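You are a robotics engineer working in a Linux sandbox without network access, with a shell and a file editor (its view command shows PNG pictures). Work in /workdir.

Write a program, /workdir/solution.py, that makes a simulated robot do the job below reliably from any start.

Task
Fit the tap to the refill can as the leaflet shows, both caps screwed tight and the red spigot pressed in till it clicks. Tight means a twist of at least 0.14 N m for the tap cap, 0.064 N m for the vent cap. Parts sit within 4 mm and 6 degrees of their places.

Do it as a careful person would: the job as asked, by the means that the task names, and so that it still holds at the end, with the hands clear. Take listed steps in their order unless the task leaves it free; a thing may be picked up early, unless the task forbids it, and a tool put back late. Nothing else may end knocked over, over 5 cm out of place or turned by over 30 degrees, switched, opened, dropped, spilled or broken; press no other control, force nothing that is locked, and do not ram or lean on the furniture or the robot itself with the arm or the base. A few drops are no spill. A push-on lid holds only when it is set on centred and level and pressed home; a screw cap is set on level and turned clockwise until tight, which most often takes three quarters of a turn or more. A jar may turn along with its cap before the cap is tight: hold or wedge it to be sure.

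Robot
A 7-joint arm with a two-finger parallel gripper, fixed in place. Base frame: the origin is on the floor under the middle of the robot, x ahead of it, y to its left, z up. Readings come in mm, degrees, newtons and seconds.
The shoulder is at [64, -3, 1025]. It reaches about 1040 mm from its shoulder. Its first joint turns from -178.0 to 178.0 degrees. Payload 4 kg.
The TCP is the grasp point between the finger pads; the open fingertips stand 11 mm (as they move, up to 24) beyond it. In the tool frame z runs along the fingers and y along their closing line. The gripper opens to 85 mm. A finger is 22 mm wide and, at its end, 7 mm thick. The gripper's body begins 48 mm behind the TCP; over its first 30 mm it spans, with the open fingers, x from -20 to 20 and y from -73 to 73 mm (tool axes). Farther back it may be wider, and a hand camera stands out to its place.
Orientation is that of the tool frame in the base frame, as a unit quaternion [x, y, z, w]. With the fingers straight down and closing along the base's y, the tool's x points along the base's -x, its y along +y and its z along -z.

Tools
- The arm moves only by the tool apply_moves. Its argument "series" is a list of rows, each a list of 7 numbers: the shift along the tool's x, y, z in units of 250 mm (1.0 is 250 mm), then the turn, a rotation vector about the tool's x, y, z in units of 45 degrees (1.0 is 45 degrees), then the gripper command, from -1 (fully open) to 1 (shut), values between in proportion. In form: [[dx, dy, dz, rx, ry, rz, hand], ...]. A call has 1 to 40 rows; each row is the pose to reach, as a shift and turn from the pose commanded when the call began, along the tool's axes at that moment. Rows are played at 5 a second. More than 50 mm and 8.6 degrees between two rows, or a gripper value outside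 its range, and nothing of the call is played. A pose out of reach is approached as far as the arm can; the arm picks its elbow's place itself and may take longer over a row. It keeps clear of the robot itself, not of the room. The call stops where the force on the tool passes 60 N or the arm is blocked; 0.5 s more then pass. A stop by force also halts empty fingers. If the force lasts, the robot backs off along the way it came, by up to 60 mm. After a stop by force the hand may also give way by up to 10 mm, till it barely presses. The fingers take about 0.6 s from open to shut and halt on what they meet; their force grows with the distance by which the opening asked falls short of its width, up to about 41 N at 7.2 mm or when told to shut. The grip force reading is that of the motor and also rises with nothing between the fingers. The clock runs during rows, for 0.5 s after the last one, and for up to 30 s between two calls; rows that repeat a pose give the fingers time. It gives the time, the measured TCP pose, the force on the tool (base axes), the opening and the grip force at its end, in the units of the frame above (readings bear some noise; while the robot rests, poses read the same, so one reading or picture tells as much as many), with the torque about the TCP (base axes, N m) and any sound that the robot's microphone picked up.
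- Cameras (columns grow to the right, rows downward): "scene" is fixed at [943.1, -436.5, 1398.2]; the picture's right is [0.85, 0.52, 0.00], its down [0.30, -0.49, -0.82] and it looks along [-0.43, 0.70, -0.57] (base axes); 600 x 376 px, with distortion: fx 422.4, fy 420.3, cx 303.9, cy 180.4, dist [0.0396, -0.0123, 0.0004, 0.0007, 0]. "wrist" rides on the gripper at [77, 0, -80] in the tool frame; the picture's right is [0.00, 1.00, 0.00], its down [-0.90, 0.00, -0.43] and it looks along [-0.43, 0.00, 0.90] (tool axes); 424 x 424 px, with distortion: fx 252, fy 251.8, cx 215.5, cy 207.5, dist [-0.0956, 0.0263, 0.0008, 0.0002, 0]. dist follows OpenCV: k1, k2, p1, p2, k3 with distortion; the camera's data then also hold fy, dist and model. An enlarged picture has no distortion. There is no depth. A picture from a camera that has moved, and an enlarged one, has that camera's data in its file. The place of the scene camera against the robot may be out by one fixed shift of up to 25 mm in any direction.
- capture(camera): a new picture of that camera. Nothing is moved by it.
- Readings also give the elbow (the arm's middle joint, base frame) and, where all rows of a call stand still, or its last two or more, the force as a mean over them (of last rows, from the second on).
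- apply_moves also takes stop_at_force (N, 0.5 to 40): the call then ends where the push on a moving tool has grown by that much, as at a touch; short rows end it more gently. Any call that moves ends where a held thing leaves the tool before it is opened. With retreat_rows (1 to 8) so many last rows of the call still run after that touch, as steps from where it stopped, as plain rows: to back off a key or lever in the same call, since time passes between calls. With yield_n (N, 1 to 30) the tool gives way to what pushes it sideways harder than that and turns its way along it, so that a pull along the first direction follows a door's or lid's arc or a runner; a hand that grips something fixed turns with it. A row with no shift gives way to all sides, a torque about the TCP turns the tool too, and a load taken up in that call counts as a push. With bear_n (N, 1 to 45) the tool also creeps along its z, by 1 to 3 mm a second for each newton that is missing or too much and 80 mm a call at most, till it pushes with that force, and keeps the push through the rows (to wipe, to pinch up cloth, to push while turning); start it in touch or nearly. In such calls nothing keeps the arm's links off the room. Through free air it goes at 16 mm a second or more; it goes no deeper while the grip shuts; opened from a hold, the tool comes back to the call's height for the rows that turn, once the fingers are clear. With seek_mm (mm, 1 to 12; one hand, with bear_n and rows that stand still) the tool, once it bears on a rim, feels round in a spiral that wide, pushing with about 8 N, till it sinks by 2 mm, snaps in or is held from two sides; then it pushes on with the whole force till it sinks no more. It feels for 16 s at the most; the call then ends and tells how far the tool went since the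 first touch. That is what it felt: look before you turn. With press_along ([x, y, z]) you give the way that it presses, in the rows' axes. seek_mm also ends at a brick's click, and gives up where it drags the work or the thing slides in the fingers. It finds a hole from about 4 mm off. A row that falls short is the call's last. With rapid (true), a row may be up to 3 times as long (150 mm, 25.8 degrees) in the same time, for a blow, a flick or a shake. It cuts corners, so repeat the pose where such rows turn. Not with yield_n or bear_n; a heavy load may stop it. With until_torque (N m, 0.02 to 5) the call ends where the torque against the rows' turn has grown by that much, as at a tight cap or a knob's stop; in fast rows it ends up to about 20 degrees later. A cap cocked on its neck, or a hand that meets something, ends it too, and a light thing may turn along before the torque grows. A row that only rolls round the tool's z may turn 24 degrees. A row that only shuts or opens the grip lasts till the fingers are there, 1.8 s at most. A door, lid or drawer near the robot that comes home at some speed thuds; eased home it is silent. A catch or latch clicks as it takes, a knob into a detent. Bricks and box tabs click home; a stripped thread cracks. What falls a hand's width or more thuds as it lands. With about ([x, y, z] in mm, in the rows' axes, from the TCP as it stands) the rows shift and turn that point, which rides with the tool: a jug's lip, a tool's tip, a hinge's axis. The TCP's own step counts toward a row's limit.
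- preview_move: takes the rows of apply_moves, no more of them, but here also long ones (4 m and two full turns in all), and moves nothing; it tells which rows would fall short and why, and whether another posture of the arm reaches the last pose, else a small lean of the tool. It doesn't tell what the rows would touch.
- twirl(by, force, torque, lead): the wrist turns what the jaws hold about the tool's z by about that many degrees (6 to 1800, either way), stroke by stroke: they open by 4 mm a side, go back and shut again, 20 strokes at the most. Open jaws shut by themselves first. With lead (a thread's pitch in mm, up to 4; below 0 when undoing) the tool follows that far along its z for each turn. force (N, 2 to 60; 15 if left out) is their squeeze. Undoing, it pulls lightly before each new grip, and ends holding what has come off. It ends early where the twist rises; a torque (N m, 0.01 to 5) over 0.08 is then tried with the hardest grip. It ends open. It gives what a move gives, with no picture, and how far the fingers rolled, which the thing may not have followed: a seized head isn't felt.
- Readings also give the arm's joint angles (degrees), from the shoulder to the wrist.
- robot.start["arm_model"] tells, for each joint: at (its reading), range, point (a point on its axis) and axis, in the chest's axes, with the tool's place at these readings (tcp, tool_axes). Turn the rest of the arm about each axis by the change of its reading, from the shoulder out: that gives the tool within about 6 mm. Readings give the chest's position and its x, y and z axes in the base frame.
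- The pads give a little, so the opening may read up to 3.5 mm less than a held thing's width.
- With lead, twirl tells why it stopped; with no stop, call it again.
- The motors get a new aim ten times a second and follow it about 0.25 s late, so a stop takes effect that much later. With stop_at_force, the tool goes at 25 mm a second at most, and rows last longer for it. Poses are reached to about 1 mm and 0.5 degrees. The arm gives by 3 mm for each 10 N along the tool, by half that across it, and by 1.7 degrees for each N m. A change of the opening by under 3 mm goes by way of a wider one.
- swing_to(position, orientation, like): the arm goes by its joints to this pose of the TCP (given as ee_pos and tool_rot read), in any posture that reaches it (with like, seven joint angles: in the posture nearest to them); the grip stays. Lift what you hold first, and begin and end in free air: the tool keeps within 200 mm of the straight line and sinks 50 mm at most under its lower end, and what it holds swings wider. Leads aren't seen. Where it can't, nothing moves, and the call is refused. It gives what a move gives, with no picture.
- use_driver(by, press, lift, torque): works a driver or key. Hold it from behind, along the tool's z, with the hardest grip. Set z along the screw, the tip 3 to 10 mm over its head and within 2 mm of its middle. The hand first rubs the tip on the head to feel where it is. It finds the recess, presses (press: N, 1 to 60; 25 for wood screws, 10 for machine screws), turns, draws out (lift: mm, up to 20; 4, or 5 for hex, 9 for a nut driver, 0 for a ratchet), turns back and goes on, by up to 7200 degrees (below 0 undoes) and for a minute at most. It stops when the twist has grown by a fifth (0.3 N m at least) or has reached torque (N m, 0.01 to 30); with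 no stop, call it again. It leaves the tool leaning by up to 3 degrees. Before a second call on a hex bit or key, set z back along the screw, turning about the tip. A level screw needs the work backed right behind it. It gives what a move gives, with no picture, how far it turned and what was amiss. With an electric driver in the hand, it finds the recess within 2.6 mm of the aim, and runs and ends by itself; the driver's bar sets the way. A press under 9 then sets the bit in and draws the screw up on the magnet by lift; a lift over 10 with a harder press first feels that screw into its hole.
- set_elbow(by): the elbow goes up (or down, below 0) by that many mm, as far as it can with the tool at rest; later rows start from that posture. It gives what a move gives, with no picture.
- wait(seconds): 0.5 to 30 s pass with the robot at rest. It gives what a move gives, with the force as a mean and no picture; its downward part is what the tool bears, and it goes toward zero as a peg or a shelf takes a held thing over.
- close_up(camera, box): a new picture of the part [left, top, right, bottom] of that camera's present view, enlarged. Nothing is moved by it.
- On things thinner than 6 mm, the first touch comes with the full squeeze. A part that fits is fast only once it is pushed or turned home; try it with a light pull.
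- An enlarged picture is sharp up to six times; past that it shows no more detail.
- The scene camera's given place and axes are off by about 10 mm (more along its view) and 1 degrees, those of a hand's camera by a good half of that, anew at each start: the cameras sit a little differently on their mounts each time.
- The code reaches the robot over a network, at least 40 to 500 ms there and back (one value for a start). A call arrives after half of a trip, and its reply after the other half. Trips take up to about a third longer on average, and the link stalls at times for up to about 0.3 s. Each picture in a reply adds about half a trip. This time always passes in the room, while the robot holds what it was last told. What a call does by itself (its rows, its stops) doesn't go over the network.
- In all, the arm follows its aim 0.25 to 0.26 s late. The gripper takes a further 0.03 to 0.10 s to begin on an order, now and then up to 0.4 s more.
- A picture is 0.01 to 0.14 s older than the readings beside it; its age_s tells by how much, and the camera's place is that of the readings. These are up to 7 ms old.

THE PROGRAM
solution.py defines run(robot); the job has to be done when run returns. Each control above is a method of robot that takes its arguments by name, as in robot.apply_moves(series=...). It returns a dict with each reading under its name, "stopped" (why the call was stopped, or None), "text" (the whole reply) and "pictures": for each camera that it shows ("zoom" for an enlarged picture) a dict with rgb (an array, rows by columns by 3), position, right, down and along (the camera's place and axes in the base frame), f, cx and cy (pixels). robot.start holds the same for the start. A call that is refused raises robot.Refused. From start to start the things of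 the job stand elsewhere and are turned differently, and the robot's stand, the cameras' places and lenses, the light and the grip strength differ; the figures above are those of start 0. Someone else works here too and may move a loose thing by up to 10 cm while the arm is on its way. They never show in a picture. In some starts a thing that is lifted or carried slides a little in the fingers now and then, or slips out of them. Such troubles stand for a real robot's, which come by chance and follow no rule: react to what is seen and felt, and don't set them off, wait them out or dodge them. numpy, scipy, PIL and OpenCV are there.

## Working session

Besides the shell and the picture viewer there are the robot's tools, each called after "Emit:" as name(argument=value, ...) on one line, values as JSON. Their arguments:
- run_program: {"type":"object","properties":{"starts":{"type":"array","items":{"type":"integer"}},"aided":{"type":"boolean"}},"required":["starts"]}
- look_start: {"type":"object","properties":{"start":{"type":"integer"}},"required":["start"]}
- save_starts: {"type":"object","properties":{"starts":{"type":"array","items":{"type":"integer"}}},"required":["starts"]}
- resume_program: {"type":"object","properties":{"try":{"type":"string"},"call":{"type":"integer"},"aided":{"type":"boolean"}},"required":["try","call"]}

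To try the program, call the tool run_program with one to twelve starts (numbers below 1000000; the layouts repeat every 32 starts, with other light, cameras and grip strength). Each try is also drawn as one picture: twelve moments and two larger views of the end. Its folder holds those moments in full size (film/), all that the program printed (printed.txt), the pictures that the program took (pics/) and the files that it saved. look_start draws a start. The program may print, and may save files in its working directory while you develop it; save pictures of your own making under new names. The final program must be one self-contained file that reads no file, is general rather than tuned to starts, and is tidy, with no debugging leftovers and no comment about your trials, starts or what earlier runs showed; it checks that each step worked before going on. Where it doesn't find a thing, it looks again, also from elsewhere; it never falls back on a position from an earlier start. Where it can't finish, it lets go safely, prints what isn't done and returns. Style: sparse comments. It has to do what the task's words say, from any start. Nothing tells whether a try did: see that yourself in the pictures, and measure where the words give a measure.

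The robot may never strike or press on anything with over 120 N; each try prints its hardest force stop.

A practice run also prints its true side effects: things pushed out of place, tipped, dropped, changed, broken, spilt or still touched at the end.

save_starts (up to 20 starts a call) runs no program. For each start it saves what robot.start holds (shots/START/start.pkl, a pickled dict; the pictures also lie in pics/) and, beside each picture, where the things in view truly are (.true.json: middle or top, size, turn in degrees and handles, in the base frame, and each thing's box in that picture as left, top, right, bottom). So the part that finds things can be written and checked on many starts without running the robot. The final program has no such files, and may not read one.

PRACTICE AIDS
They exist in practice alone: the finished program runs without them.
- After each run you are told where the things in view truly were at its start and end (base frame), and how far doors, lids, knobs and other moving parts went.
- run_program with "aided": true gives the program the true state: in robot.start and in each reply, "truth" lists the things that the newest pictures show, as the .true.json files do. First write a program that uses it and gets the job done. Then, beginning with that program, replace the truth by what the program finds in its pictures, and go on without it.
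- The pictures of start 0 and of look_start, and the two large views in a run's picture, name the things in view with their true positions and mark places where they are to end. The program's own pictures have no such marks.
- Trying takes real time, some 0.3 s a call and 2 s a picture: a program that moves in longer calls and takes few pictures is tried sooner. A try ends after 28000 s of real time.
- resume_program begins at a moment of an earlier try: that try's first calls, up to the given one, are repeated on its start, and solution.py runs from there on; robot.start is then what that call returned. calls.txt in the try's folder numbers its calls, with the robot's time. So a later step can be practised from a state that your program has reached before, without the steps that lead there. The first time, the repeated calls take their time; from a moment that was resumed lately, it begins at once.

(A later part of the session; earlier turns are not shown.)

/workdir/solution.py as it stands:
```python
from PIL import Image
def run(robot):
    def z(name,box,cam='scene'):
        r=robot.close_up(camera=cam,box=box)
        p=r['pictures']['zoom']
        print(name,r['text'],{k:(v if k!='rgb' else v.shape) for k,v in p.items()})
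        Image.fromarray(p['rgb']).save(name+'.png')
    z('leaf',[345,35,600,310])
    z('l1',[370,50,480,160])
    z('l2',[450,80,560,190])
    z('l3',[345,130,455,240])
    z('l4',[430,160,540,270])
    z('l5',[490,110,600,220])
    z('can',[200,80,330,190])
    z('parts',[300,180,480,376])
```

View /workdir/v/m.png

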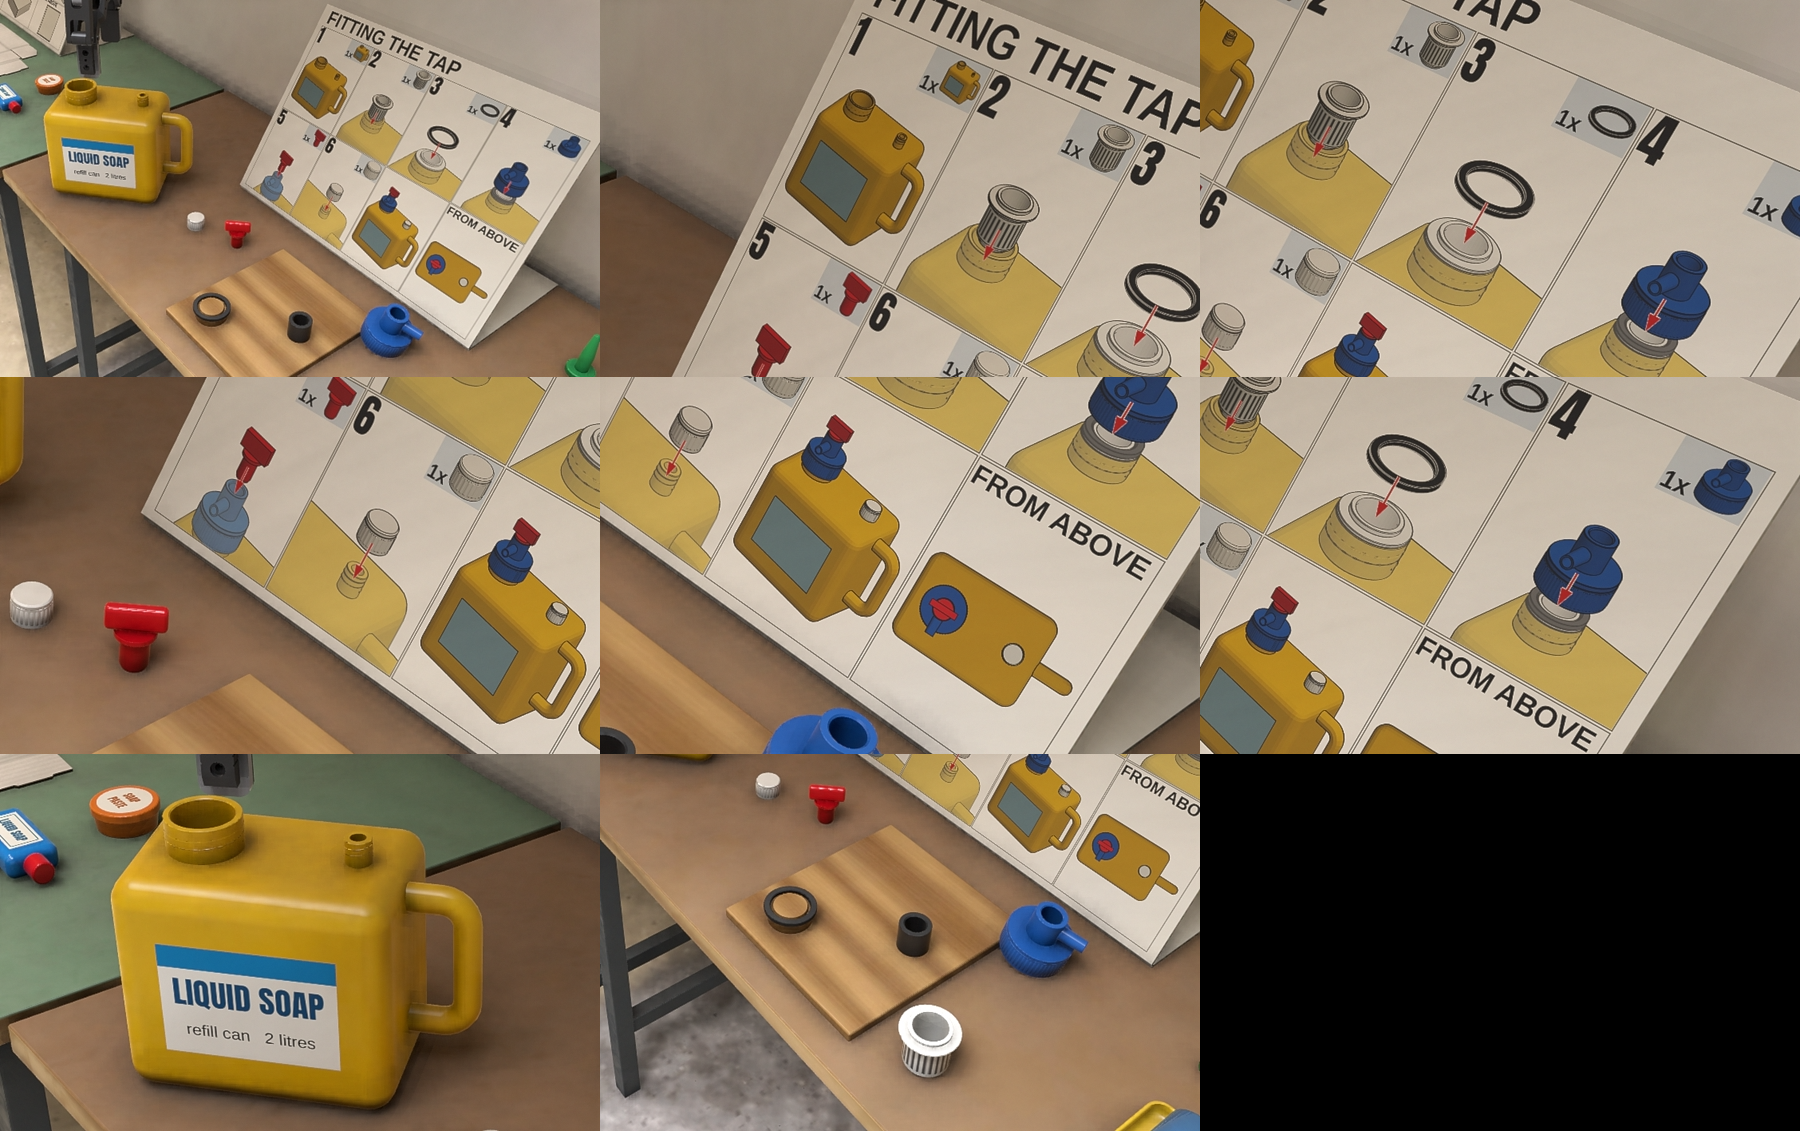

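```bash
cd /workdir; python3 - <<'E'
import json,pickle,numpy as np
np.set_printoptions(precision=1,suppress=True,linewidth=200)
for i in range(16):
    s=pickle.load(open(f'shots/{i}/start.pkl','rb'))
    m=s['arm_model'];P=np.array(m['point']);C=np.array(s['chest position'])
    d={}
    for c in ('scene','wrist'):
        for t in json.load(open(f'/workdir/shots/{i}/pics/000_{c}.true.json'))['things']: d[t['name']]=t
    c=d['refill can'];y=np.radians(c['yaw']);u=np.array([np.cos(y),np.sin(y)])
    neck=np.array(c['centre'][:2])-70*u; vent=np.array(c['centre'][:2])+40*u
    sh=P[0,:2]
    print(i,C,P[0],P[1],'L',np.array([np.linalg.norm(P[3]-P[1]),np.linalg.norm(P[5]-P[3]),np.linalg.norm(m['tcp']-P[5])]),'neck',np.linalg.norm(neck-sh).round(),'vent',np.linalg.norm(vent-sh).round(),[int(np.linalg.norm(np.array(d[k]['centre'][:2])-sh)) for k in ('strainer cup','sealing ring','tap cap','tap spigot','vent cap')], s['ee_pos'], s['pictures']['wrist']['f'],s['pictures']['scene']['position'])
E
```

```text
0 [  -0.    -0.1 1024.8] [  60.     0.  -128.4] [64.2 -3.4  0. ] L [420.9 314.5 309.5] neck 648.0 vent 563.0 [629, 603, 606, 524, 681] [459.5, -22.8, 1046.3] 252.0 [ 943.1 -436.5 1398.2]
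1 [  -0.     0.1 1024.7] [  60.     0.  -128.4] [59.6 -5.4  0. ] L [420.8 314.4 309.5] neck 569.0 vent 677.0 [665, 630, 588, 724, 530] [422.7, 181.0, 1096.3] 252.0 [ 679.4 -277.7 1564.1]
2 [   0.1    0.  1024.8] [  60.     0.  -128.4] [63.3 -4.3  0. ] L [420.8 314.5 309.5] neck 655.0 vent 669.0 [691, 636, 515, 590, 818] [364.4, 280.8, 1046.1] 252.0 [ 680.5 -434.  1427.5]
3 [  -0.    -0.2 1024.8] [  60.     0.  -128.4] [64.9 -2.2  0. ] L [420.8 314.5 309.5] neck 463.0 vent 459.0 [503, 513, 469, 621, 608] [217.8, 381.6, 1093.6] 252.0 [ 675.8 -489.3 1855.8]
4 [   0.     0.  1024.8] [  60.     0.  -128.4] [64.7 -2.7  0. ] L [420.8 314.4 309.5] neck 614.0 vent 704.0 [554, 632, 627, 663, 654] [225.2, 301.4, 1149.9] 252.0 [ 750.  -292.3 1498. ]
5 [   0.1   -0.  1024.8] [  60.     0.  -128.4] [58.3 -5.1  0. ] L [420.8 314.4 309.5] neck 468.0 vent 547.0 [686, 565, 780, 616, 571] [487.3, 119.7, 1066.0] 252.0 [ 690.5 -556.  1376.7]
6 [   0.1    0.  1024.8] [  60.     0.  -128.4] [63.8 -3.8  0. ] L [420.8 314.4 309.5] neck 613.0 vent 671.0 [782, 640, 747, 595, 692] [339.1, 282.6, 1048.9] 252.0 [ 711.2 -258.3 1502.7]
7 [   0.1   -0.  1024.7] [  60.     0.  -128.4] [61.5 -5.2  0. ] L [420.8 314.4 309.5] neck 746.0 vent 637.0 [523, 609, 702, 662, 693] [505.3, -112.6, 1049.4] 252.0 [  66.8  315.4 1580.4]
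8 [   0.3   -0.1 1024.8] [  60.     0.  -128.4] [64.2 -3.4  0. ] L [420.8 314.4 309.5] neck 728.0 vent 643.0 [586, 603, 697, 678, 715] [268.8, 263.3, 1134.5] 252.0 [ 671.9 -517.5 1776.3]
9 [  -0.3    0.2 1024.8] [  60.     0.  -128.4] [65.2 -1.3  0. ] L [420.8 314.4 309.5] neck 601.0 vent 601.0 [668, 528, 609, 665, 471] [140.4, 349.0, 1136.2] 252.0 [ 694.8 -339.8 1370.3]
10 [  -0.    -0.1 1024.7] [  60.     0.  -128.4] [64.2 -3.3  0. ] L [420.8 314.4 309.5] neck 504.0 vent 485.0 [507, 541, 652, 454, 618] [320.4, 329.8, 1101.5] 252.0 [ 783.8 -406.1 1358.8]
11 [  -0.1    0.  1025. ] [  60.     0.  -128.4] [65. -2.  0.] L [420.8 314.3 309.5] neck 588.0 vent 686.0 [642, 592, 795, 657, 784] [216.9, 412.0, 1096.1] 252.0 [ 484.9 -424.9 1375.6]
12 [  -0.1   -0.2 1025. ] [  60.     0.  -128.4] [64.4 -3.1  0. ] L [420.8 314.4 309.5] neck 536.0 vent 504.0 [441, 508, 553, 436, 645] [460.0, 2.8, 1100.8] 252.0 [-151.7  289.4 1623.7]
13 [  -0.1    0.1 1024.8] [  60.     0.  -128.4] [63.5 -4.1  0. ] L [420.8 314.4 309.5] neck 398.0 vent 490.0 [405, 471, 617, 573, 477] [367.0, 277.0, 1106.9] 252.0 [-133.7  433.4 1418.6]
14 [  -0.     0.1 1024.9] [  60.     0.  -128.4] [65.2 -1.3  0. ] L [420.7 314.5 309.5] neck 527.0 vent 592.0 [496, 549, 718, 666, 568] [168.5, 428.0, 1058.9] 252.0 [ 485.7 -190.5 1630.1]
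15 [  -0.     0.2 1024.8] [  60.     0.  -128.4] [61.3 -5.2  0. ] L [420.8 314.5 309.5] neck 681.0 vent 578.0 [743, 635, 691, 718, 608] [486.7, 242.0, 1063.3] 252.0 [ 785.8 -538.9 1315.2]
```

View /workdir/v/scene1.png

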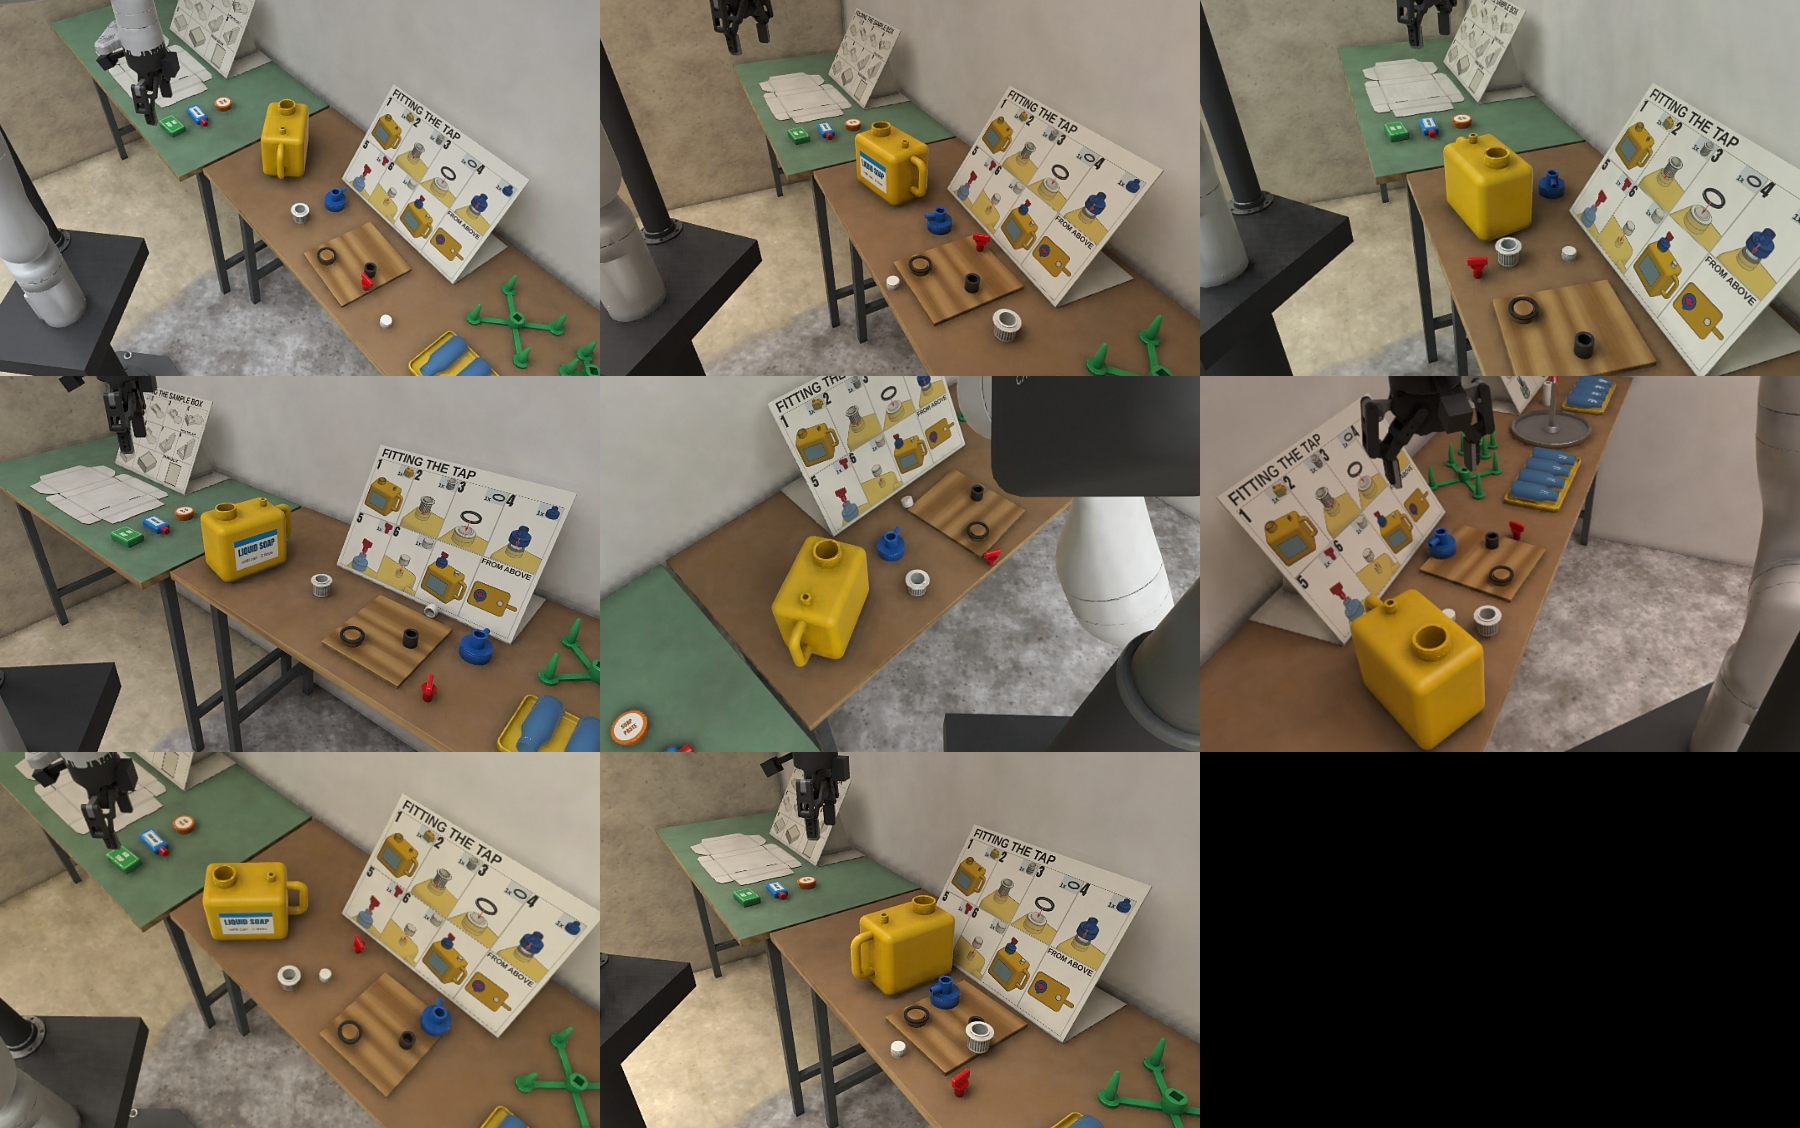

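```bash
cd /workdir
cat > base.py <<'E'
import numpy as np, pickle
from scipy.spatial.transform import Rotation as Rot
from PIL import Image
np.set_printoptions(precision=2,suppress=True,linewidth=200)
def down(yaw):
    return Rot.from_euler('z',yaw,degrees=True).as_matrix()@np.diag([-1.,1,-1])
class Arm:
    def __init__(s,robot):
        s.r=robot; s.last=robot.start; s.g=-1; s.n=0; s.log=[]
        s.truth={}
        s.take(robot.start)
        w=robot.start['pictures']['wrist']
        s.Rc=s.R.T@np.array([w['right'],w['down'],w['along']]).T
        s.pc=s.R.T@(w['position']-s.p)
    def take(s,r):
        if 'ee_pos' in r:
            s.last=r; s.p=np.array(r['ee_pos']); s.R=Rot.from_quat(r['tool_rot']).as_matrix()
        for t in r.get('truth',[]) if isinstance(r.get('truth',[]),list) else []: s.truth[t['name']]=t
        return r
    def go(s,p,R=None,g=None,step=40,ang=8,hold=0,**kw):
        R=s.R if R is None else R
        if g is not None: s.g=g
        d=s.R.T@(np.array(p,float)-s.p); w=Rot.from_matrix(s.R.T@R).as_rotvec(degrees=True)
        n=int(max(1,np.ceil(np.linalg.norm(d)/step),np.ceil(np.linalg.norm(w)/ang)))
        rows=[[*(d*k/n/250),*(w*k/n/45),s.g] for k in range(1,n+1)]
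        rows+= [rows[-1]]*hold
        return s.take(s.r.apply_moves(series=[[float(x) for x in r] for r in rows],**kw))
    def show(s,tag=''):
        r=s.last
        print(tag,'t',r['time'],'p',s.p,'F',r['ft_force'],'T',r['ft_torque'],'w',r['gripper_width'],r['gripper_force'],'q',r['joint angles'],'stop',r['stopped'],{k:v for k,v in r.items() if k not in('time','ee_pos','tool_rot','ft_force','ft_torque','gripper_width','gripper_force','joint angles','stopped','text','pictures','elbow','chest position','chest axes','truth','arm_model')},list(r.get('pictures',{})))
    def keep(s,name,pic):
        s.log.append((name,pic,s.p.copy(),s.R.copy())); 
    def dump(s):
        pickle.dump((s.log,s.truth),open('log.pkl','wb'))
    def cap(s,name,cam='wrist'):
        r=s.take(s.r.capture(camera=cam)); s.keep(name,r['pictures'][cam]); return r['pictures'][cam]
    def campose(s):
        return s.p+s.R@s.pc, s.R@s.Rc
    def zoom(s,name,P,half,cam='wrist'):
        k=s.r.start['pictures'][cam]
        if cam=='wrist': c,Rc=s.campose()
        else: c,Rc=k['position'],np.array([k['right'],k['down'],k['along']]).T
        v=Rc.T@(np.array(P,float)-c); x=v[:2]/v[2]; r2=x@x; x=x*(1+k['dist'][0]*r2+k['dist'][1]*r2*r2)
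        u=x*k['f']+[k['cx'],k['cy']]; h=half*k['f']/v[2]
        H,W=k['rgb'].shape[:2]
        box=[int(max(0,u[0]-h)),int(max(0,u[1]-h)),int(min(W,u[0]+h)),int(min(H,u[1]+h))]
        r=s.take(s.r.close_up(camera=cam,box=box)); s.keep(name,r['pictures']['zoom']); return r['pictures']['zoom']
    def aim(s,P,dist,az,el,roll=0):
        # camera looks at P from direction (az, el); picture's down points away from the camera's side
        az,el=np.radians([az,el]); d=-np.array([np.cos(az)*np.cos(el),np.sin(az)*np.cos(el),np.sin(el)])
        right=np.array([np.sin(az),-np.cos(az),0]); dn=np.cross(d,right)
        Rc=np.array([right,dn,d]).T@Rot.from_euler('z',roll,degrees=True).as_matrix()
        R=Rc@s.Rc.T
        return np.array(P,float)-d*dist-R@s.pc,R
E
cat > e1.py <<'E'
def run(robot):
    a=Arm(robot); print(a.pc,a.Rc); print(robot.start.get('truth'))
    r=a.go(a.p+[0,0,120]); a.show(); print(r['text'])
    C=np.array([480,230,760.])
    k=0
    for az,el,dist,roll in [(205,75,500,0),(205,88,450,70),(205,88,450,-70),(150,65,450,0),(260,65,450,0),(205,55,450,0),(25,75,450,180)]:
        p,R=a.aim(C,dist,az,el,roll); a.go(p,R,hold=1); a.show('v'); print(p)
        a.cap(f'v{k}'); k+=1
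    T=a.truth
    for n in ('strainer cup','sealing ring','tap cap','tap spigot','vent cap'):
        P=np.array(T[n]['centre'])
        for az,el,dist in [(205,89,280),(250,50,260)]:
            p,R=a.aim(P,dist,az,el); a.go(p,R,hold=1); a.show(n)
            a.zoom(n+str(el),P,45)
    a.go(a.p+[0,0,200])
    P=np.array(T['refill can']['centre'])+[0,0,70]
    for az,el,dist in [(205,89,280),(250,50,300),(170,55,300)]:
        p,R=a.aim(P,dist,az,el); a.go(p,R,hold=1); a.show('can')
        a.zoom('can'+str(el),P,130)
    a.dump()
E
cat base.py e1.py > solution.py
```

```text
(no output)
```

Emit:
run_program(starts=[13], aided=true)

```text
start 13: the program ran to its end; ended at 51 s after 42 calls; force stops 0; side effects: none; picture: runs/004_start13/film.png
truly, at the start (base frame, mm): refill can middle [361.0, 342.0, 823.0], turned 17.0 degrees; strainer cup middle [418.0, 190.0, 761.0], turned -153.0 degrees; sealing ring middle [518.0, 114.0, 764.0], turned -53.0 degrees; tap cap middle [649.0, 186.0, 775.0], turned -147.0 degrees; tap spigot middle [633.0, 22.0, 761.0], turned 30.0 degrees; vent cap middle [472.0, 242.0, 748.0], turned 25.0 degrees; tap leaflet middle [708.0, 340.0, 873.0], turned -45.0 degrees
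truly, at the end (base frame, mm): refill can middle [361.0, 342.0, 823.0], turned 17.0 degrees; strainer cup middle [418.0, 190.0, 761.0], turned -153.0 degrees; sealing ring middle [518.0, 114.0, 764.0], turned -53.0 degrees; tap cap middle [649.0, 186.0, 775.0], turned -147.0 degrees; tap spigot middle [633.0, 22.0, 761.0], turned 30.0 degrees; vent cap middle [472.0, 242.0, 748.0], turned 25.0 degrees
'out of reach, approached as far as the arm can': 'row 6 (row 6: joint 6, 7 at its end (1 is at the shoulder); short by 11.0 mm and 2.0 degrees)', "joints allow a turn about the tool's z of": [360.0, 0.0]} []
tap cap t 33.3 p [620.4 146.5 930.9] F [-0.1, -1.5, -0.6] T [-0.02, 0.0, 0.03] w 85.2 0.1 q [-6.5, 78.1, -107.8, 53.3, 86.3, 117.5, 175.5] stop None {'out of reach, approached as far as the arm can': 'row 2 (row 2: joint 6, 7 at its end (1 is at the shoulder); short by 4.0 mm and 4.0 degrees)', "joints allow a turn about the tool's z of": [360.0, 0.0]} []
tap spigot t 34.5 p [622.1 138.1 930.6] F [-0.5, 1.1, 0.7] T [0.04, -0.01, -0.02] w 85.2 0.0 q [-6.6, 77.1, -105.2, 51.7, 84.8, 117.3, 175.2] stop None {'out of reach, approached as far as the arm can': 'row 1 (row 1: joint 6, 7 at its end (1 is at the shoulder); short by 20.0 mm and 4.0 degrees)', "joints allow a turn about the tool's z of": [360.0, 0.0]} []
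tap spigot t 35.6 p [617.8 120.2 927.9] F [0.5, -0.9, 0.7] T [0.02, 0.04, 0.03] w 85.2 0.0 q [-10.8, 79.0, -109.5, 58.5, 86.8, 117.2, 175.0] stop None {'out of reach, approached as far as the arm can': 'row 1 (row 1: joint 6, 7 at its end (1 is at the shoulder); short by 19.0 mm and 4.0 degrees)', "joints allow a turn about the tool's z of": [360.0, 0.0]} []
vent cap t 37.6 p [500.1 257.8 925.4] F [-0.7, -0.7, 0.6] T [-0.01, -0.02, 0.0] w 85.2 0.0 q [8.4, 72.0, -84.2, 49.7, 57.6, 117.6, 142.4] stop None {"joints allow a turn about the tool's z of": [350.0, -30.0]} []
vent cap t 40.3 p [447.2 171.5 888.1] F [0.5, 0.3, 0.7] T [-0.05, 0.02, -0.02] w 85.2 0.0 q [-30.1, 74.0, -104.2, 112.8, 73.4, 82.2, 164.4] stop None {"joints allow a turn about the tool's z of": [360.0, -10.0]} []
can t 44.7 p [ 391.7  352.7 1070.2] F [-0.3, 0.4, -0.5] T [-0.03, -0.05, 0.01] w 85.2 0.0 q [29.2, 48.1, -42.0, 41.6, 16.8, 117.7, 146.0] stop None {'out of reach, approached as far as the arm can': 'row 8 (row 8: joint 6 at its end (1 is at the shoulder); short by 5.0 mm and 1.0 degrees)', "joints allow a turn about the tool's z of": [340.0, -30.0]} []
can t 47.5 p [ 324.1  249.  1064.2] F [0.8, 0.1, -0.5] T [0.05, -0.03, -0.05] w 85.2 0.0 q [-35.1, 29.9, -104.2, 104.7, 30.1, 69.4, 175.5] stop None {"joints allow a turn about the tool's z of": [360.0, -40.0]} []
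can t 50.7 p [ 279.1  357.9 1072. ] F [-1.1, -0.6, 0.3] T [-0.03, -0.03, 0.02] w 85.2 0.0 q [25.0, 22.3, -58.5, 85.9, 28.5, 83.6, 84.9] stop None {"joints allow a turn about the tool's z of": [280.0, -120.0]} []
```

```bash
cd /workdir; head -c 7000 runs/004_start13/printed.txt | cut -c1-420; python3 - <<'E'
import pickle
from PIL import Image
log,T=pickle.load(open('/workdir/runs/004_start13/log.pkl','rb'))
M=Image.new('RGB',(424*5,424*4))
for j,(n,p,_,_) in enumerate(log): M.paste(Image.fromarray(p['rgb']),((j%5)*424,(j//5)*424))
M.save('/workdir/v/m.png')
E
```

```text
[ 76.3  -0.8 -79.8] [[-0.   -0.9  -0.43]
 [ 1.   -0.   -0.  ]
 [-0.   -0.43  0.9 ]]
[{'name': 'refill can', 'centre': [361.0, 342.0, 823.0], 'size': [216.0, 112.0, 167.0], 'yaw': 17.0, 'tilt': 0, 'foot_top_z': [740.0, 907.0]}, {'name': 'strainer cup', 'centre': [418.0, 190.0, 761.0], 'size': [47.0, 44.0, 41.0], 'yaw': -153.0, 'tilt': 0, 'foot_top_z': [740.0, 781.0]}, {'name': 'sealing ring', 'centre': [518.0, 114.0, 764.0], 'size': [47.0, 47.0, 4.0], 'yaw': -53.0, 'tilt': 0, 'foot_top_z': [762.0, 76
 t 1.4 p [ 367.3  277.3 1224.5] F [-0.3, 0.0, -0.1] T [0.02, -0.02, -0.02] w 85.2 0.1 q [40.6, 16.2, -2.0, 54.2, 0.6, 109.5, 137.6] stop None {"joints allow a turn about the tool's z of": [330.0, -40.0]} []
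time: 1.4
ee_pos: [367.3, 277.3, 1224.5]
tool_rot: [0.0, 1.0, 0.001, 0.001]
ft_force: [-0.3, 0.0, -0.1]
ft_torque: [0.02, -0.02, -0.02]
gripper_width: 85.2
gripper_force: 0.1
joint angles: [40.6, 16.2, -2.0, 54.2, 0.6, 109.5, 137.6]
elbow: [152.9, 73.9, 1428.6]
joints allow a turn about the tool's z of: [330.0, -40.0]
chest position: [-0.1, 0.1, 1024.8]
chest axes: [[1.0, 0.0, 0.0], [0.0, 1.0, 0.0], [0.0, 0.0, 1.0]]
v t 3.0 p [ 416.5  201.  1152.4] F [-0.1, -0.4, 0.0] T [0.0, -0.02, 0.0] w 85.2 0.0 q [26.1, 21.8, -4.6, 60.9, 0.8, 108.1, 174.9] stop None {"joints allow a turn about the tool's z of": [360.0, 0.0]} []
[ 417.08  201.63 1150.53]
v t 5.9 p [ 494.7  201.3 1105.3] F [-0.1, 0.0, 0.0] T [0.01, 0.02, 0.02] w 85.2 0.1 q [15.5, 31.0, 8.7, 59.1, -25.8, 103.6, 124.9] stop None {"joints allow a turn about the tool's z of": [310.0, -60.0]} []
[ 494.03  201.19 1105.32]
v t 8.6 p [ 485.8  217.  1106.2] F [0.7, 1.1, 0.3] T [0.01, 0.03, -0.01] w 85.2 0.1 q [13.2, 41.4, -19.2, 41.5, -1.9, 117.4, 143.8] stop None {'out of reach, approached as far as the arm can': 'row 6 (row 6: joint 6 at its end (1 is at the shoulder); short by 4.0 mm and 7.0 degrees)', "joints allow a turn about the tool's z of": [320.0, -40.0]} []
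[ 465.21  259.11 1105.26]
v t 10.6 p [ 380.9  287.9 1088.3] F [0.2, 0.2, -0.5] T [0.02, 0.03, -0.01] w 85.2 0.1 q [29.1, 17.3, -16.9, 78.9, 4.1, 84.4, 104.5] stop None {"joints allow a turn about the tool's z of": [330.0, -120.0]} []
[ 381.14  288.08 1087.3 ]
v t 14.9 p [ 454.   130.5 1084.7] F [-0.3, 0.0, -0.8] T [-0.02, -0.02, 0.01] w 85.2 0.0 q [-20.2, 59.0, -116.4, 81.4, 59.7, 117.5, 175.4] stop None {'out of reach, approached as far as the arm can': 'row 14 (row 14: joint 6, 7 at its end (1 is at the shoulder); short by 16.0 mm and 9.0 degrees)', "joints allow a turn about the tool's z of": [360.0, 0.0]} []
[ 459.23  117.24 1087.3 ]
v t 17.1 p [ 325.   159.4 1062.7] F [0.4, -0.3, 0.1] T [-0.01, 0.02, 0.02] w 85.2 0.0 q [-37.0, 40.7, -118.8, 108.7, 43.3, 88.8, 118.2] stop None {"joints allow a turn about the tool's z of": [350.0, -80.0]} []
[ 325.79  159.06 1062.42]
v t 19.8 p [ 484.2  233.  1075.3] F [-1.3, -0.6, 0.5] T [-0.01, 0.02, -0.01] w 85.2 0.1 q [15.4, 46.0, -38.6, 42.4, 20.8, 117.6, 162.8] stop None {'out of reach, approached as far as the arm can': 'row 5 (row 5: joint 6 at its end (1 is at the shoulder); short by 6.0 mm and 1.0 degrees)', "joints allow a turn about the tool's z of": [360.0, -10.0]} []
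[ 590.7   282.59 1084.42]
strainer cup t 21.6 p [445.4 203.1 936.6] F [-0.6, -0.2, -0.3] T [0.0, 0.06, -0.01] w 85.2 0.2 q [7.7, 46.9, -39.3, 71.4, 20.2, 94.3, 159.2] stop None {"joints allow a turn about the tool's z of": [360.0, -40.0]} []
strainer cup t 24.3 p [393.3 122.9 903.6] F [0.1, -0.3, -0.4] T [-0.06, 0.01, 0.0] w 85.2 0.0 q [-44.7, 53.1, -94.5, 122.3, 57.2, 60.2, 175.0] stop None {"joints allow a turn about the tool's z of": [360.0, -20.0]} []
sealing ring t 26.9 p [546.1 131.2 938.9] F [-0.5, 0.4, -1.0] T [-0.04, 0.02, -0.01] w 85.2 0.0 q [-2.3, 62.2, -61.6, 51.0, 44.0, 111.8, 162.9] stop None {"joints allow a turn about the tool's z of": [360.0, -10.0]} []
sealing ring t 29.6 p [493.3  46.9 906.9] F [-0.3, -0.7, 0.9] T [0.01, -0.03, -0.03] w 85.2 0.0 q [-33.4, 94.2, -131.0, 105.3, 83.2, 117.3, 175.3] stop None {'out of reach, approached as far as the arm can': 'row 8 (row 8: joint 6, 7 at its end (1 is at the shoulder); short by 5.0 mm and 2.0 degrees)', "joints allow a turn about the tool's z of": [360.0, 0.0]} []
tap cap t 32.0 p [621.  156.  936.8] F [0.3, 0.8, -0.1] T [-0.02, -0.01, -0.02] w 85.2 0.0 q [-0.1, 72.9, -91.6, 39.8, 75.9, 117.4, 175.0] stop None {'out of reach, approached as far as the arm can': 'row 6 (row 6: joint 6, 7 at its end (1 is at the shoulder); short by 11.0 mm and 2.0 degrees)', "joints allow a turn about the tool's z of": [360.0, 0.0]} []
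tap cap t 33.3 p [620.4 146.5 930.9] F [-0.1, -1.5, -0.6] T [-0.02, 0.0, 0.03] w 85.2 0.1 q [-6.5, 78.1, -107.8, 53.3, 86.3, 117.5, 175.5] stop None {'out of reach, approached as far as the arm can': 'row 2 (row 2: joint 6, 7 at its end (1 is at the shoulder); short by 4.0 mm and 4.0 degrees)', "joints allow a turn about the tool's z of": [360.0, 0.0]} []
tap spigot t 34.5 p [622.1 138.1 930.6] F [-0.5, 1.1, 0.7] T [0.04, -0.01, -0.02] w 85.2 0.0 q [-6.6, 77.1, -105.2, 51.7, 84.8, 117.3, 175.2] stop None {'out of reach, approached as far as the arm can': 'row 1 (row 1: joint 6, 7 at its end (1 is at the shoulder); short by 20.0 mm and 4.0 degrees)', "joints allow a turn about the tool's z of": [360.0, 0.0]} []
tap spigot t 35.6 p [617.8 120.2 927.9] F [0.5, -0.9, 0.7] T [0.02, 0.04, 0.03] w 85.2 0.0 q [-10.8, 79.0, -109.5, 58.5, 86.8, 117.2, 175.0] stop None {'out of reach, approached as far as the arm can': 'row 1 (row 1: joint 6, 7 at its end (1 is at the shoulder); short by 19.0 mm and 4.0 degrees)', "joints allow a turn about the tool's z of": [360.0, 0.0]} []
vent cap t 37.6 p [500.1 257.8 925.4] F [-0.7, -0.7, 0.6] T [-0.01, -0.02, 0.0] w 85.2 0.0 q [8.4, 72.0, -84.2, 49.7, 57.6, 117.6, 142.4] stop None {"joints allow a turn about the tool's z of": [350.0, -30.0]} []
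vent cap t 40.3 p [447.2 171.5 888.1] F [0.5, 0.3, 0.7] T [-0.05, 0.02, -0.02] w 85.2 0.0 q [-30.1, 74.0, -104.2, 112.8, 73.4, 82.2, 164.4] stop None {"joints allow a turn about the tool's z of": [360.0, -10.0]} []
can t 44.7 p [ 391.7  352.7 1070.2] F [-0.3, 0.4, -0.5] T [-0.03, -0.05, 0.01] w 85.2 0.0 q [29.2, 48.1, -42.0, 41.6, 16.8, 117.7, 146.0] stop None {'out of reach, approached as far as the arm can': 'row 8 (row 8: joint 6 at its end (1 is at the shoulder); short by 5.0 mm and 1.0 degrees)', "joints allow a turn about the tool's z of": [340.0
```

View /workdir/v/m.png

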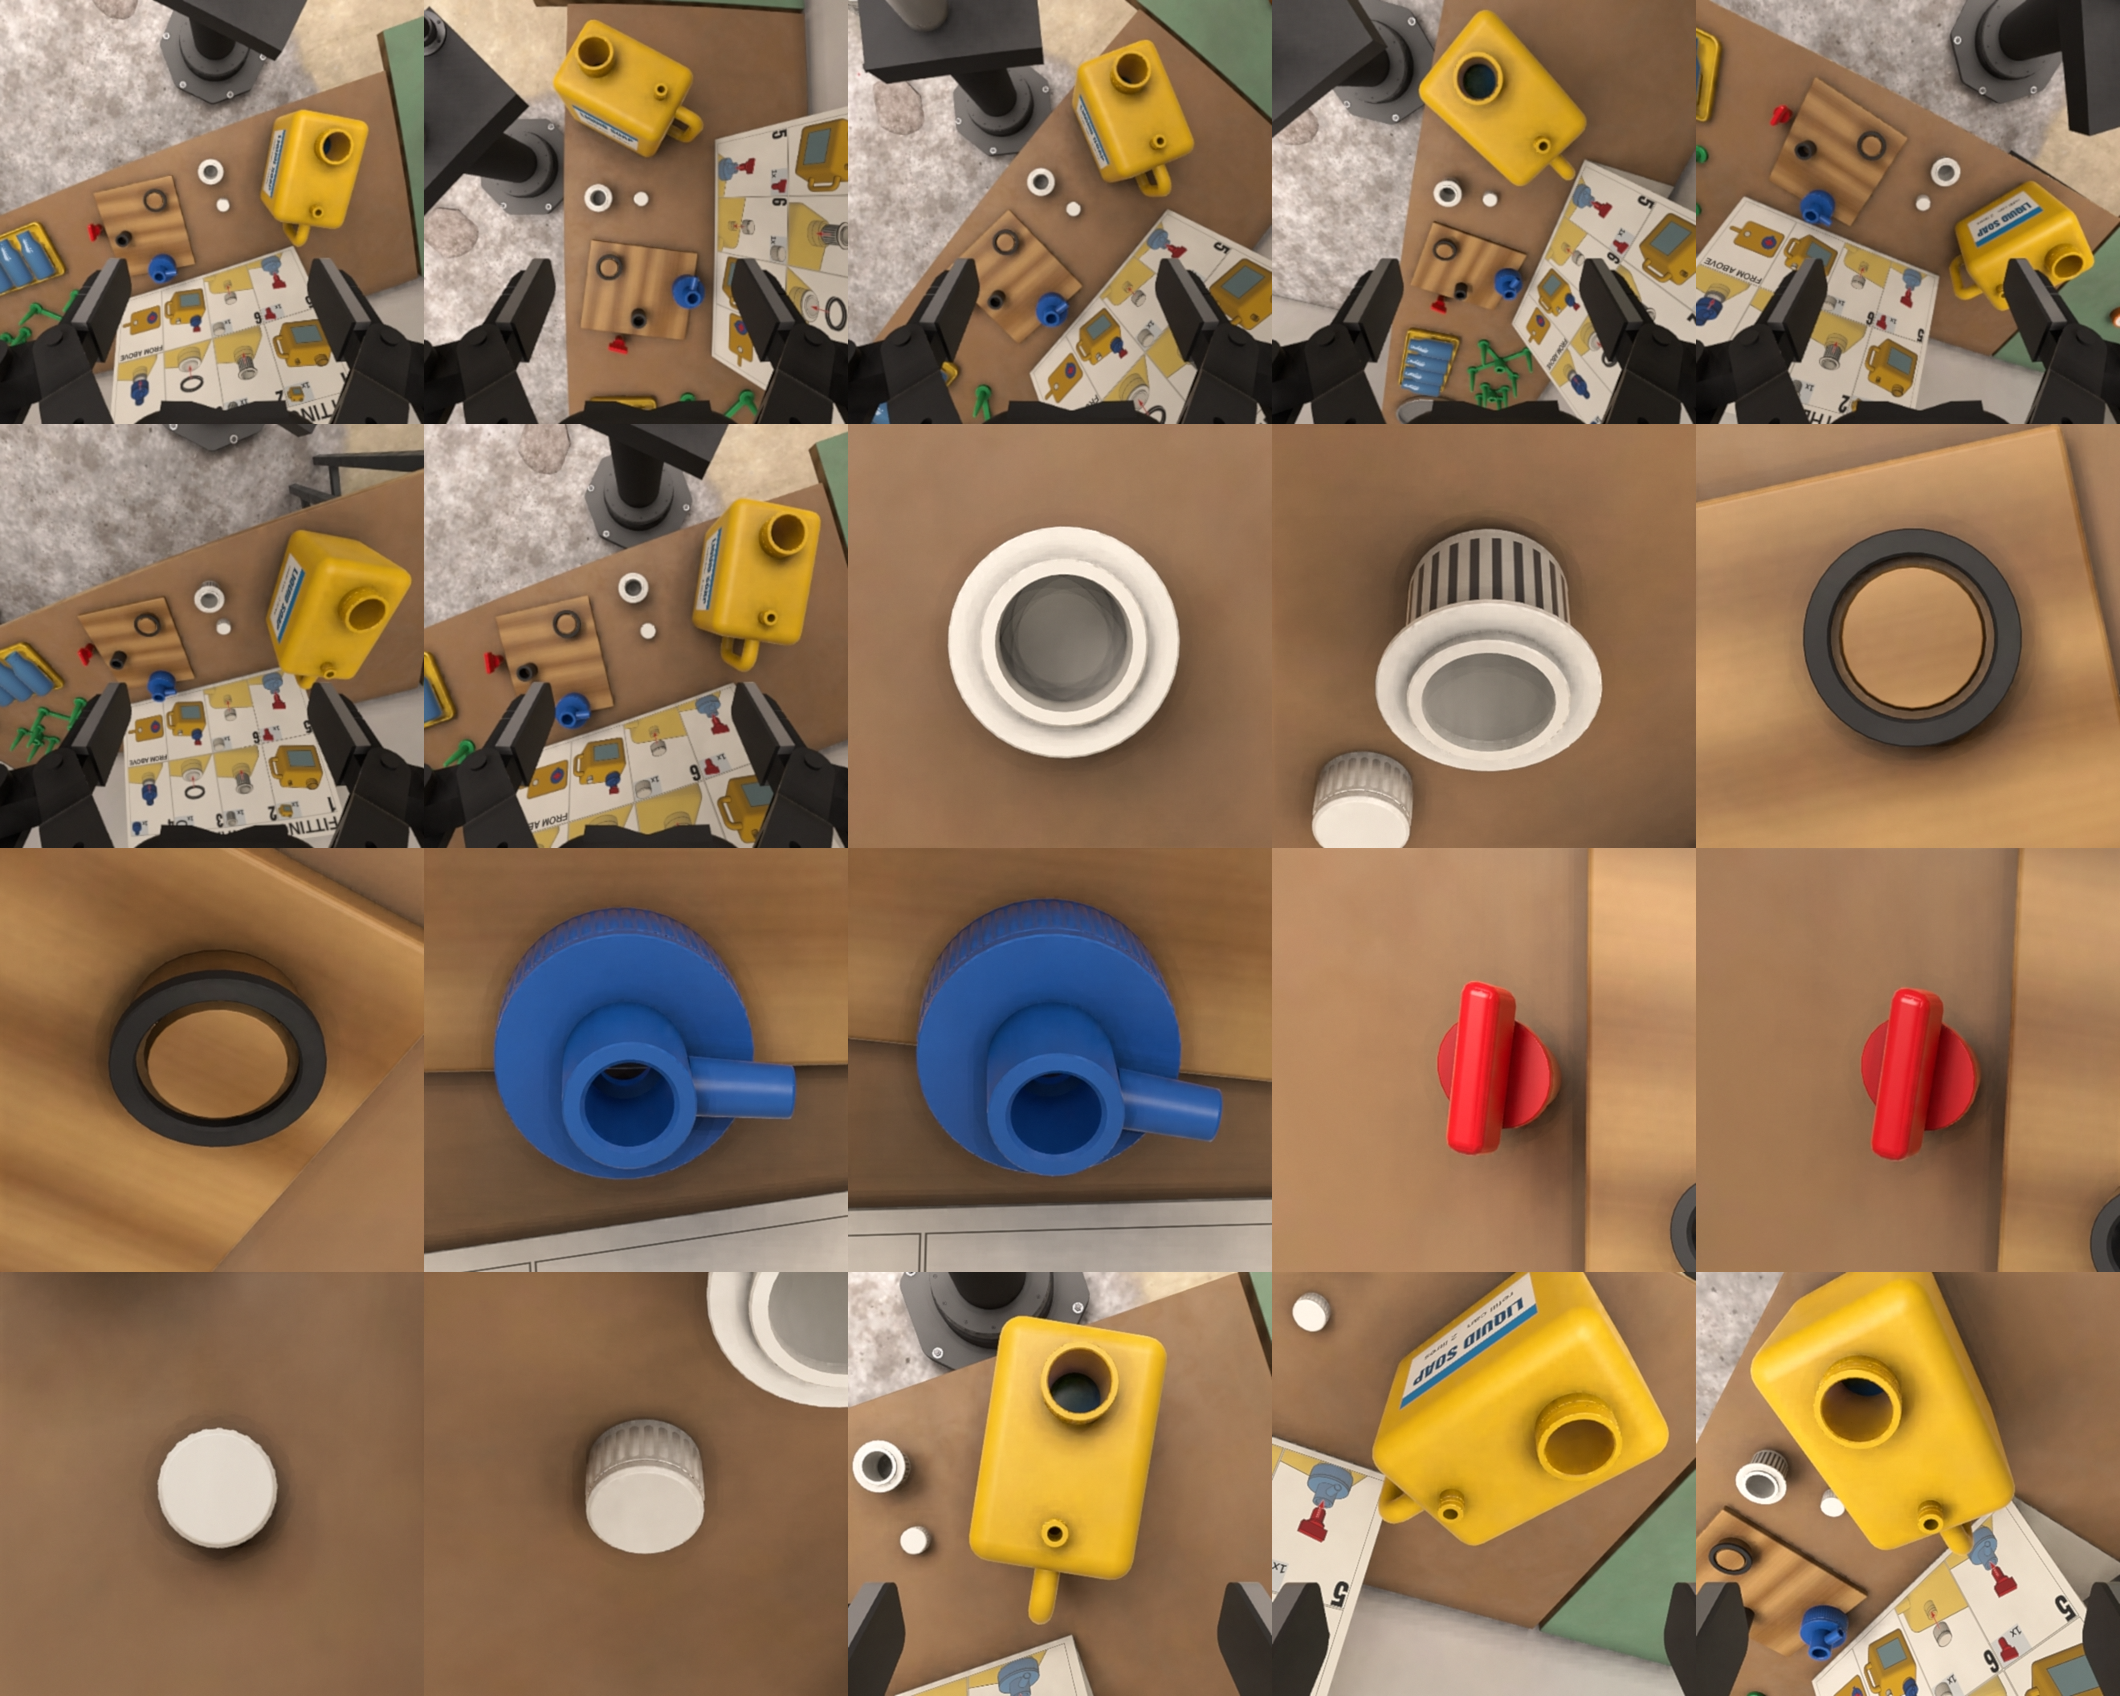

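```bash
cd /workdir; cat > cal.py <<'E'
import pickle,numpy as np,cv2,sys,time,itertools
from scipy.spatial.transform import Rotation as Rot
from scipy.optimize import least_squares
np.set_printoptions(precision=3,suppress=True,linewidth=200)
def feats(p):
    g=cv2.cvtColor(p['rgb'],cv2.COLOR_RGB2GRAY)
    s=cv2.SIFT_create(contrastThreshold=0.02,enable_precise_upscale=True)
    k,d=s.detectAndCompute(g,None)
    uv=np.array([q.pt for q in k])
    K=np.array([[p['f'],0,p['cx']],[0,p.get('fy',p['f']),p['cy']],[0,0,1]])
    x=cv2.undistortPoints(uv[:,None]+OFF,K,np.array(p.get('dist',np.zeros(5)),float))[:,0]
    return np.c_[x,np.ones(len(x))],d,uv
def calib(pics,free=False):
    F=[feats(p) for p in pics]
    Rs=np.array([np.array([p['right'],p['down'],p['along']]).T for p in pics]); Cs=np.array([p['position'] for p in pics])
    I=[];J=[];A=[];B=[]
    for i,j in itertools.combinations(range(len(pics)),2):
        for m,n in cv2.BFMatcher().knnMatch(F[i][1],F[j][1],k=2):
            if m.distance<0.7*n.distance and np.linalg.norm(F[i][2][m.queryIdx]-F[j][2][m.trainIdx])>3:
                I.append(i);J.append(j);A.append(F[i][0][m.queryIdx]);B.append(F[j][0][m.trainIdx])
    I,J,A,B=map(np.array,(I,J,A,B))
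    def res(x):
        R=Rs@Rot.from_rotvec(x[:3]/1000).as_matrix(); C=Cs+Rs@x[3:6]
        A_,B_=A.copy(),B.copy()
        if free: A_[:,:2]*=1+x[6]/1000;B_[:,:2]*=1+x[6]/1000
        a=np.einsum('nij,nj->ni',R[I],A_);b=np.einsum('nij,nj->ni',R[J],B_);t=C[J]-C[I]
        na=np.einsum('nji,nj->ni',R[I],np.cross(t,b));nb=np.einsum('nji,nj->ni',R[J],np.cross(t,a))
        return 252*np.sum(a*np.cross(t,b),1)/np.sqrt((na[:,:2]**2+nb[:,:2]**2).sum(1))
    x=np.zeros(6+free)
    for s in (3,1,.3):
        r=least_squares(res,x,loss='cauchy',f_scale=s);x=r.x
    e=res(x);ok=abs(e)<1
    print(len(e),ok.sum(),np.median(abs(e[ok])),x,np.sqrt(np.diag(np.linalg.inv(r.jac.T@r.jac)))*e[ok].std())
    return x
OFF=0
if __name__=='__main__':
    log,T=pickle.load(open(sys.argv[1],'rb'))
    for OFF in (0,.5):
        calib([l[1] for l in log[:7]])
        calib([l[1] for l in log[:7]],True)
        calib([l[1] for l in log[:4]])
        calib([l[1] for l in log[3:7]])
        calib([l[1] for l in log[:7]+log[-3:]])
    print({k:v for k,v in log[7][1].items() if k!='rgb'})
E
python3 -c "import cv2,scipy,numpy;print(cv2.__version__,scipy.__version__,numpy.__version__)"; time python3 cal.py runs/004_start13/log.pkl
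```

```text
4.12.0 1.16.1 2.3.5
4884 4468 0.12819244051483816 [-10.574   3.4    -0.617  -2.881  -1.303  -4.915] [0.073 0.102 0.137 0.074 0.073 0.553]
4884 4467 0.1279896506813517 [-10.567   3.408  -0.63   -2.884  -1.3    -4.854   0.174] [0.076 0.106 0.144 0.075 0.073 0.581 0.586]
1692 1568 0.11458938712100347 [-10.524   3.694  -0.003  -2.725  -1.238  -6.258] [0.147 0.21  0.229 0.193 0.136 1.272]
1026 914 0.10938658873628815 [-10.322   2.709  -0.043  -2.61   -0.985   1.612] [0.196 0.256 0.346 0.162 0.199 1.479]
5704 4992 0.1350163188648091 [-10.54    3.274  -0.481  -2.747  -1.31   -3.046] [0.073 0.101 0.136 0.073 0.07  0.202]
4884 4470 0.11712510936074394 [-9.155  1.226 -0.16  -2.716 -1.602 -4.712] [0.068 0.098 0.13  0.072 0.071 0.519]
4884 4470 0.1167462503931993 [-9.135  1.249 -0.2   -2.725 -1.591 -4.531  0.516] [0.071 0.101 0.137 0.072 0.071 0.545 0.551]
1692 1569 0.1060447394731388 [-8.98   1.655  0.391 -2.658 -1.463 -7.272] [0.138 0.194 0.21  0.184 0.131 1.24 ]
1026 915 0.10402167030539236 [-8.885  0.65  -0.042 -2.519 -1.359 -1.086] [0.191 0.251 0.339 0.16  0.199 1.45 ]
5704 4995 0.1223731796917892 [-9.191  1.234 -0.176 -2.587 -1.65  -1.665] [0.069 0.091 0.13  0.065 0.068 0.19 ]
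{'position': array([ 412.9,  186.6, 1040.7]), 'right': array([-0.423,  0.906,  0.001]), 'down': array([0.906, 0.423, 0.018]), 'along': array([ 0.016,  0.009, -1.   ]), 'f': 1311.8, 'cx': 211.9, 'cy': 212.1, 'age_s': 0.082}
real	0m11.640s
user	0m19.194s
sys	0m1.241s
```

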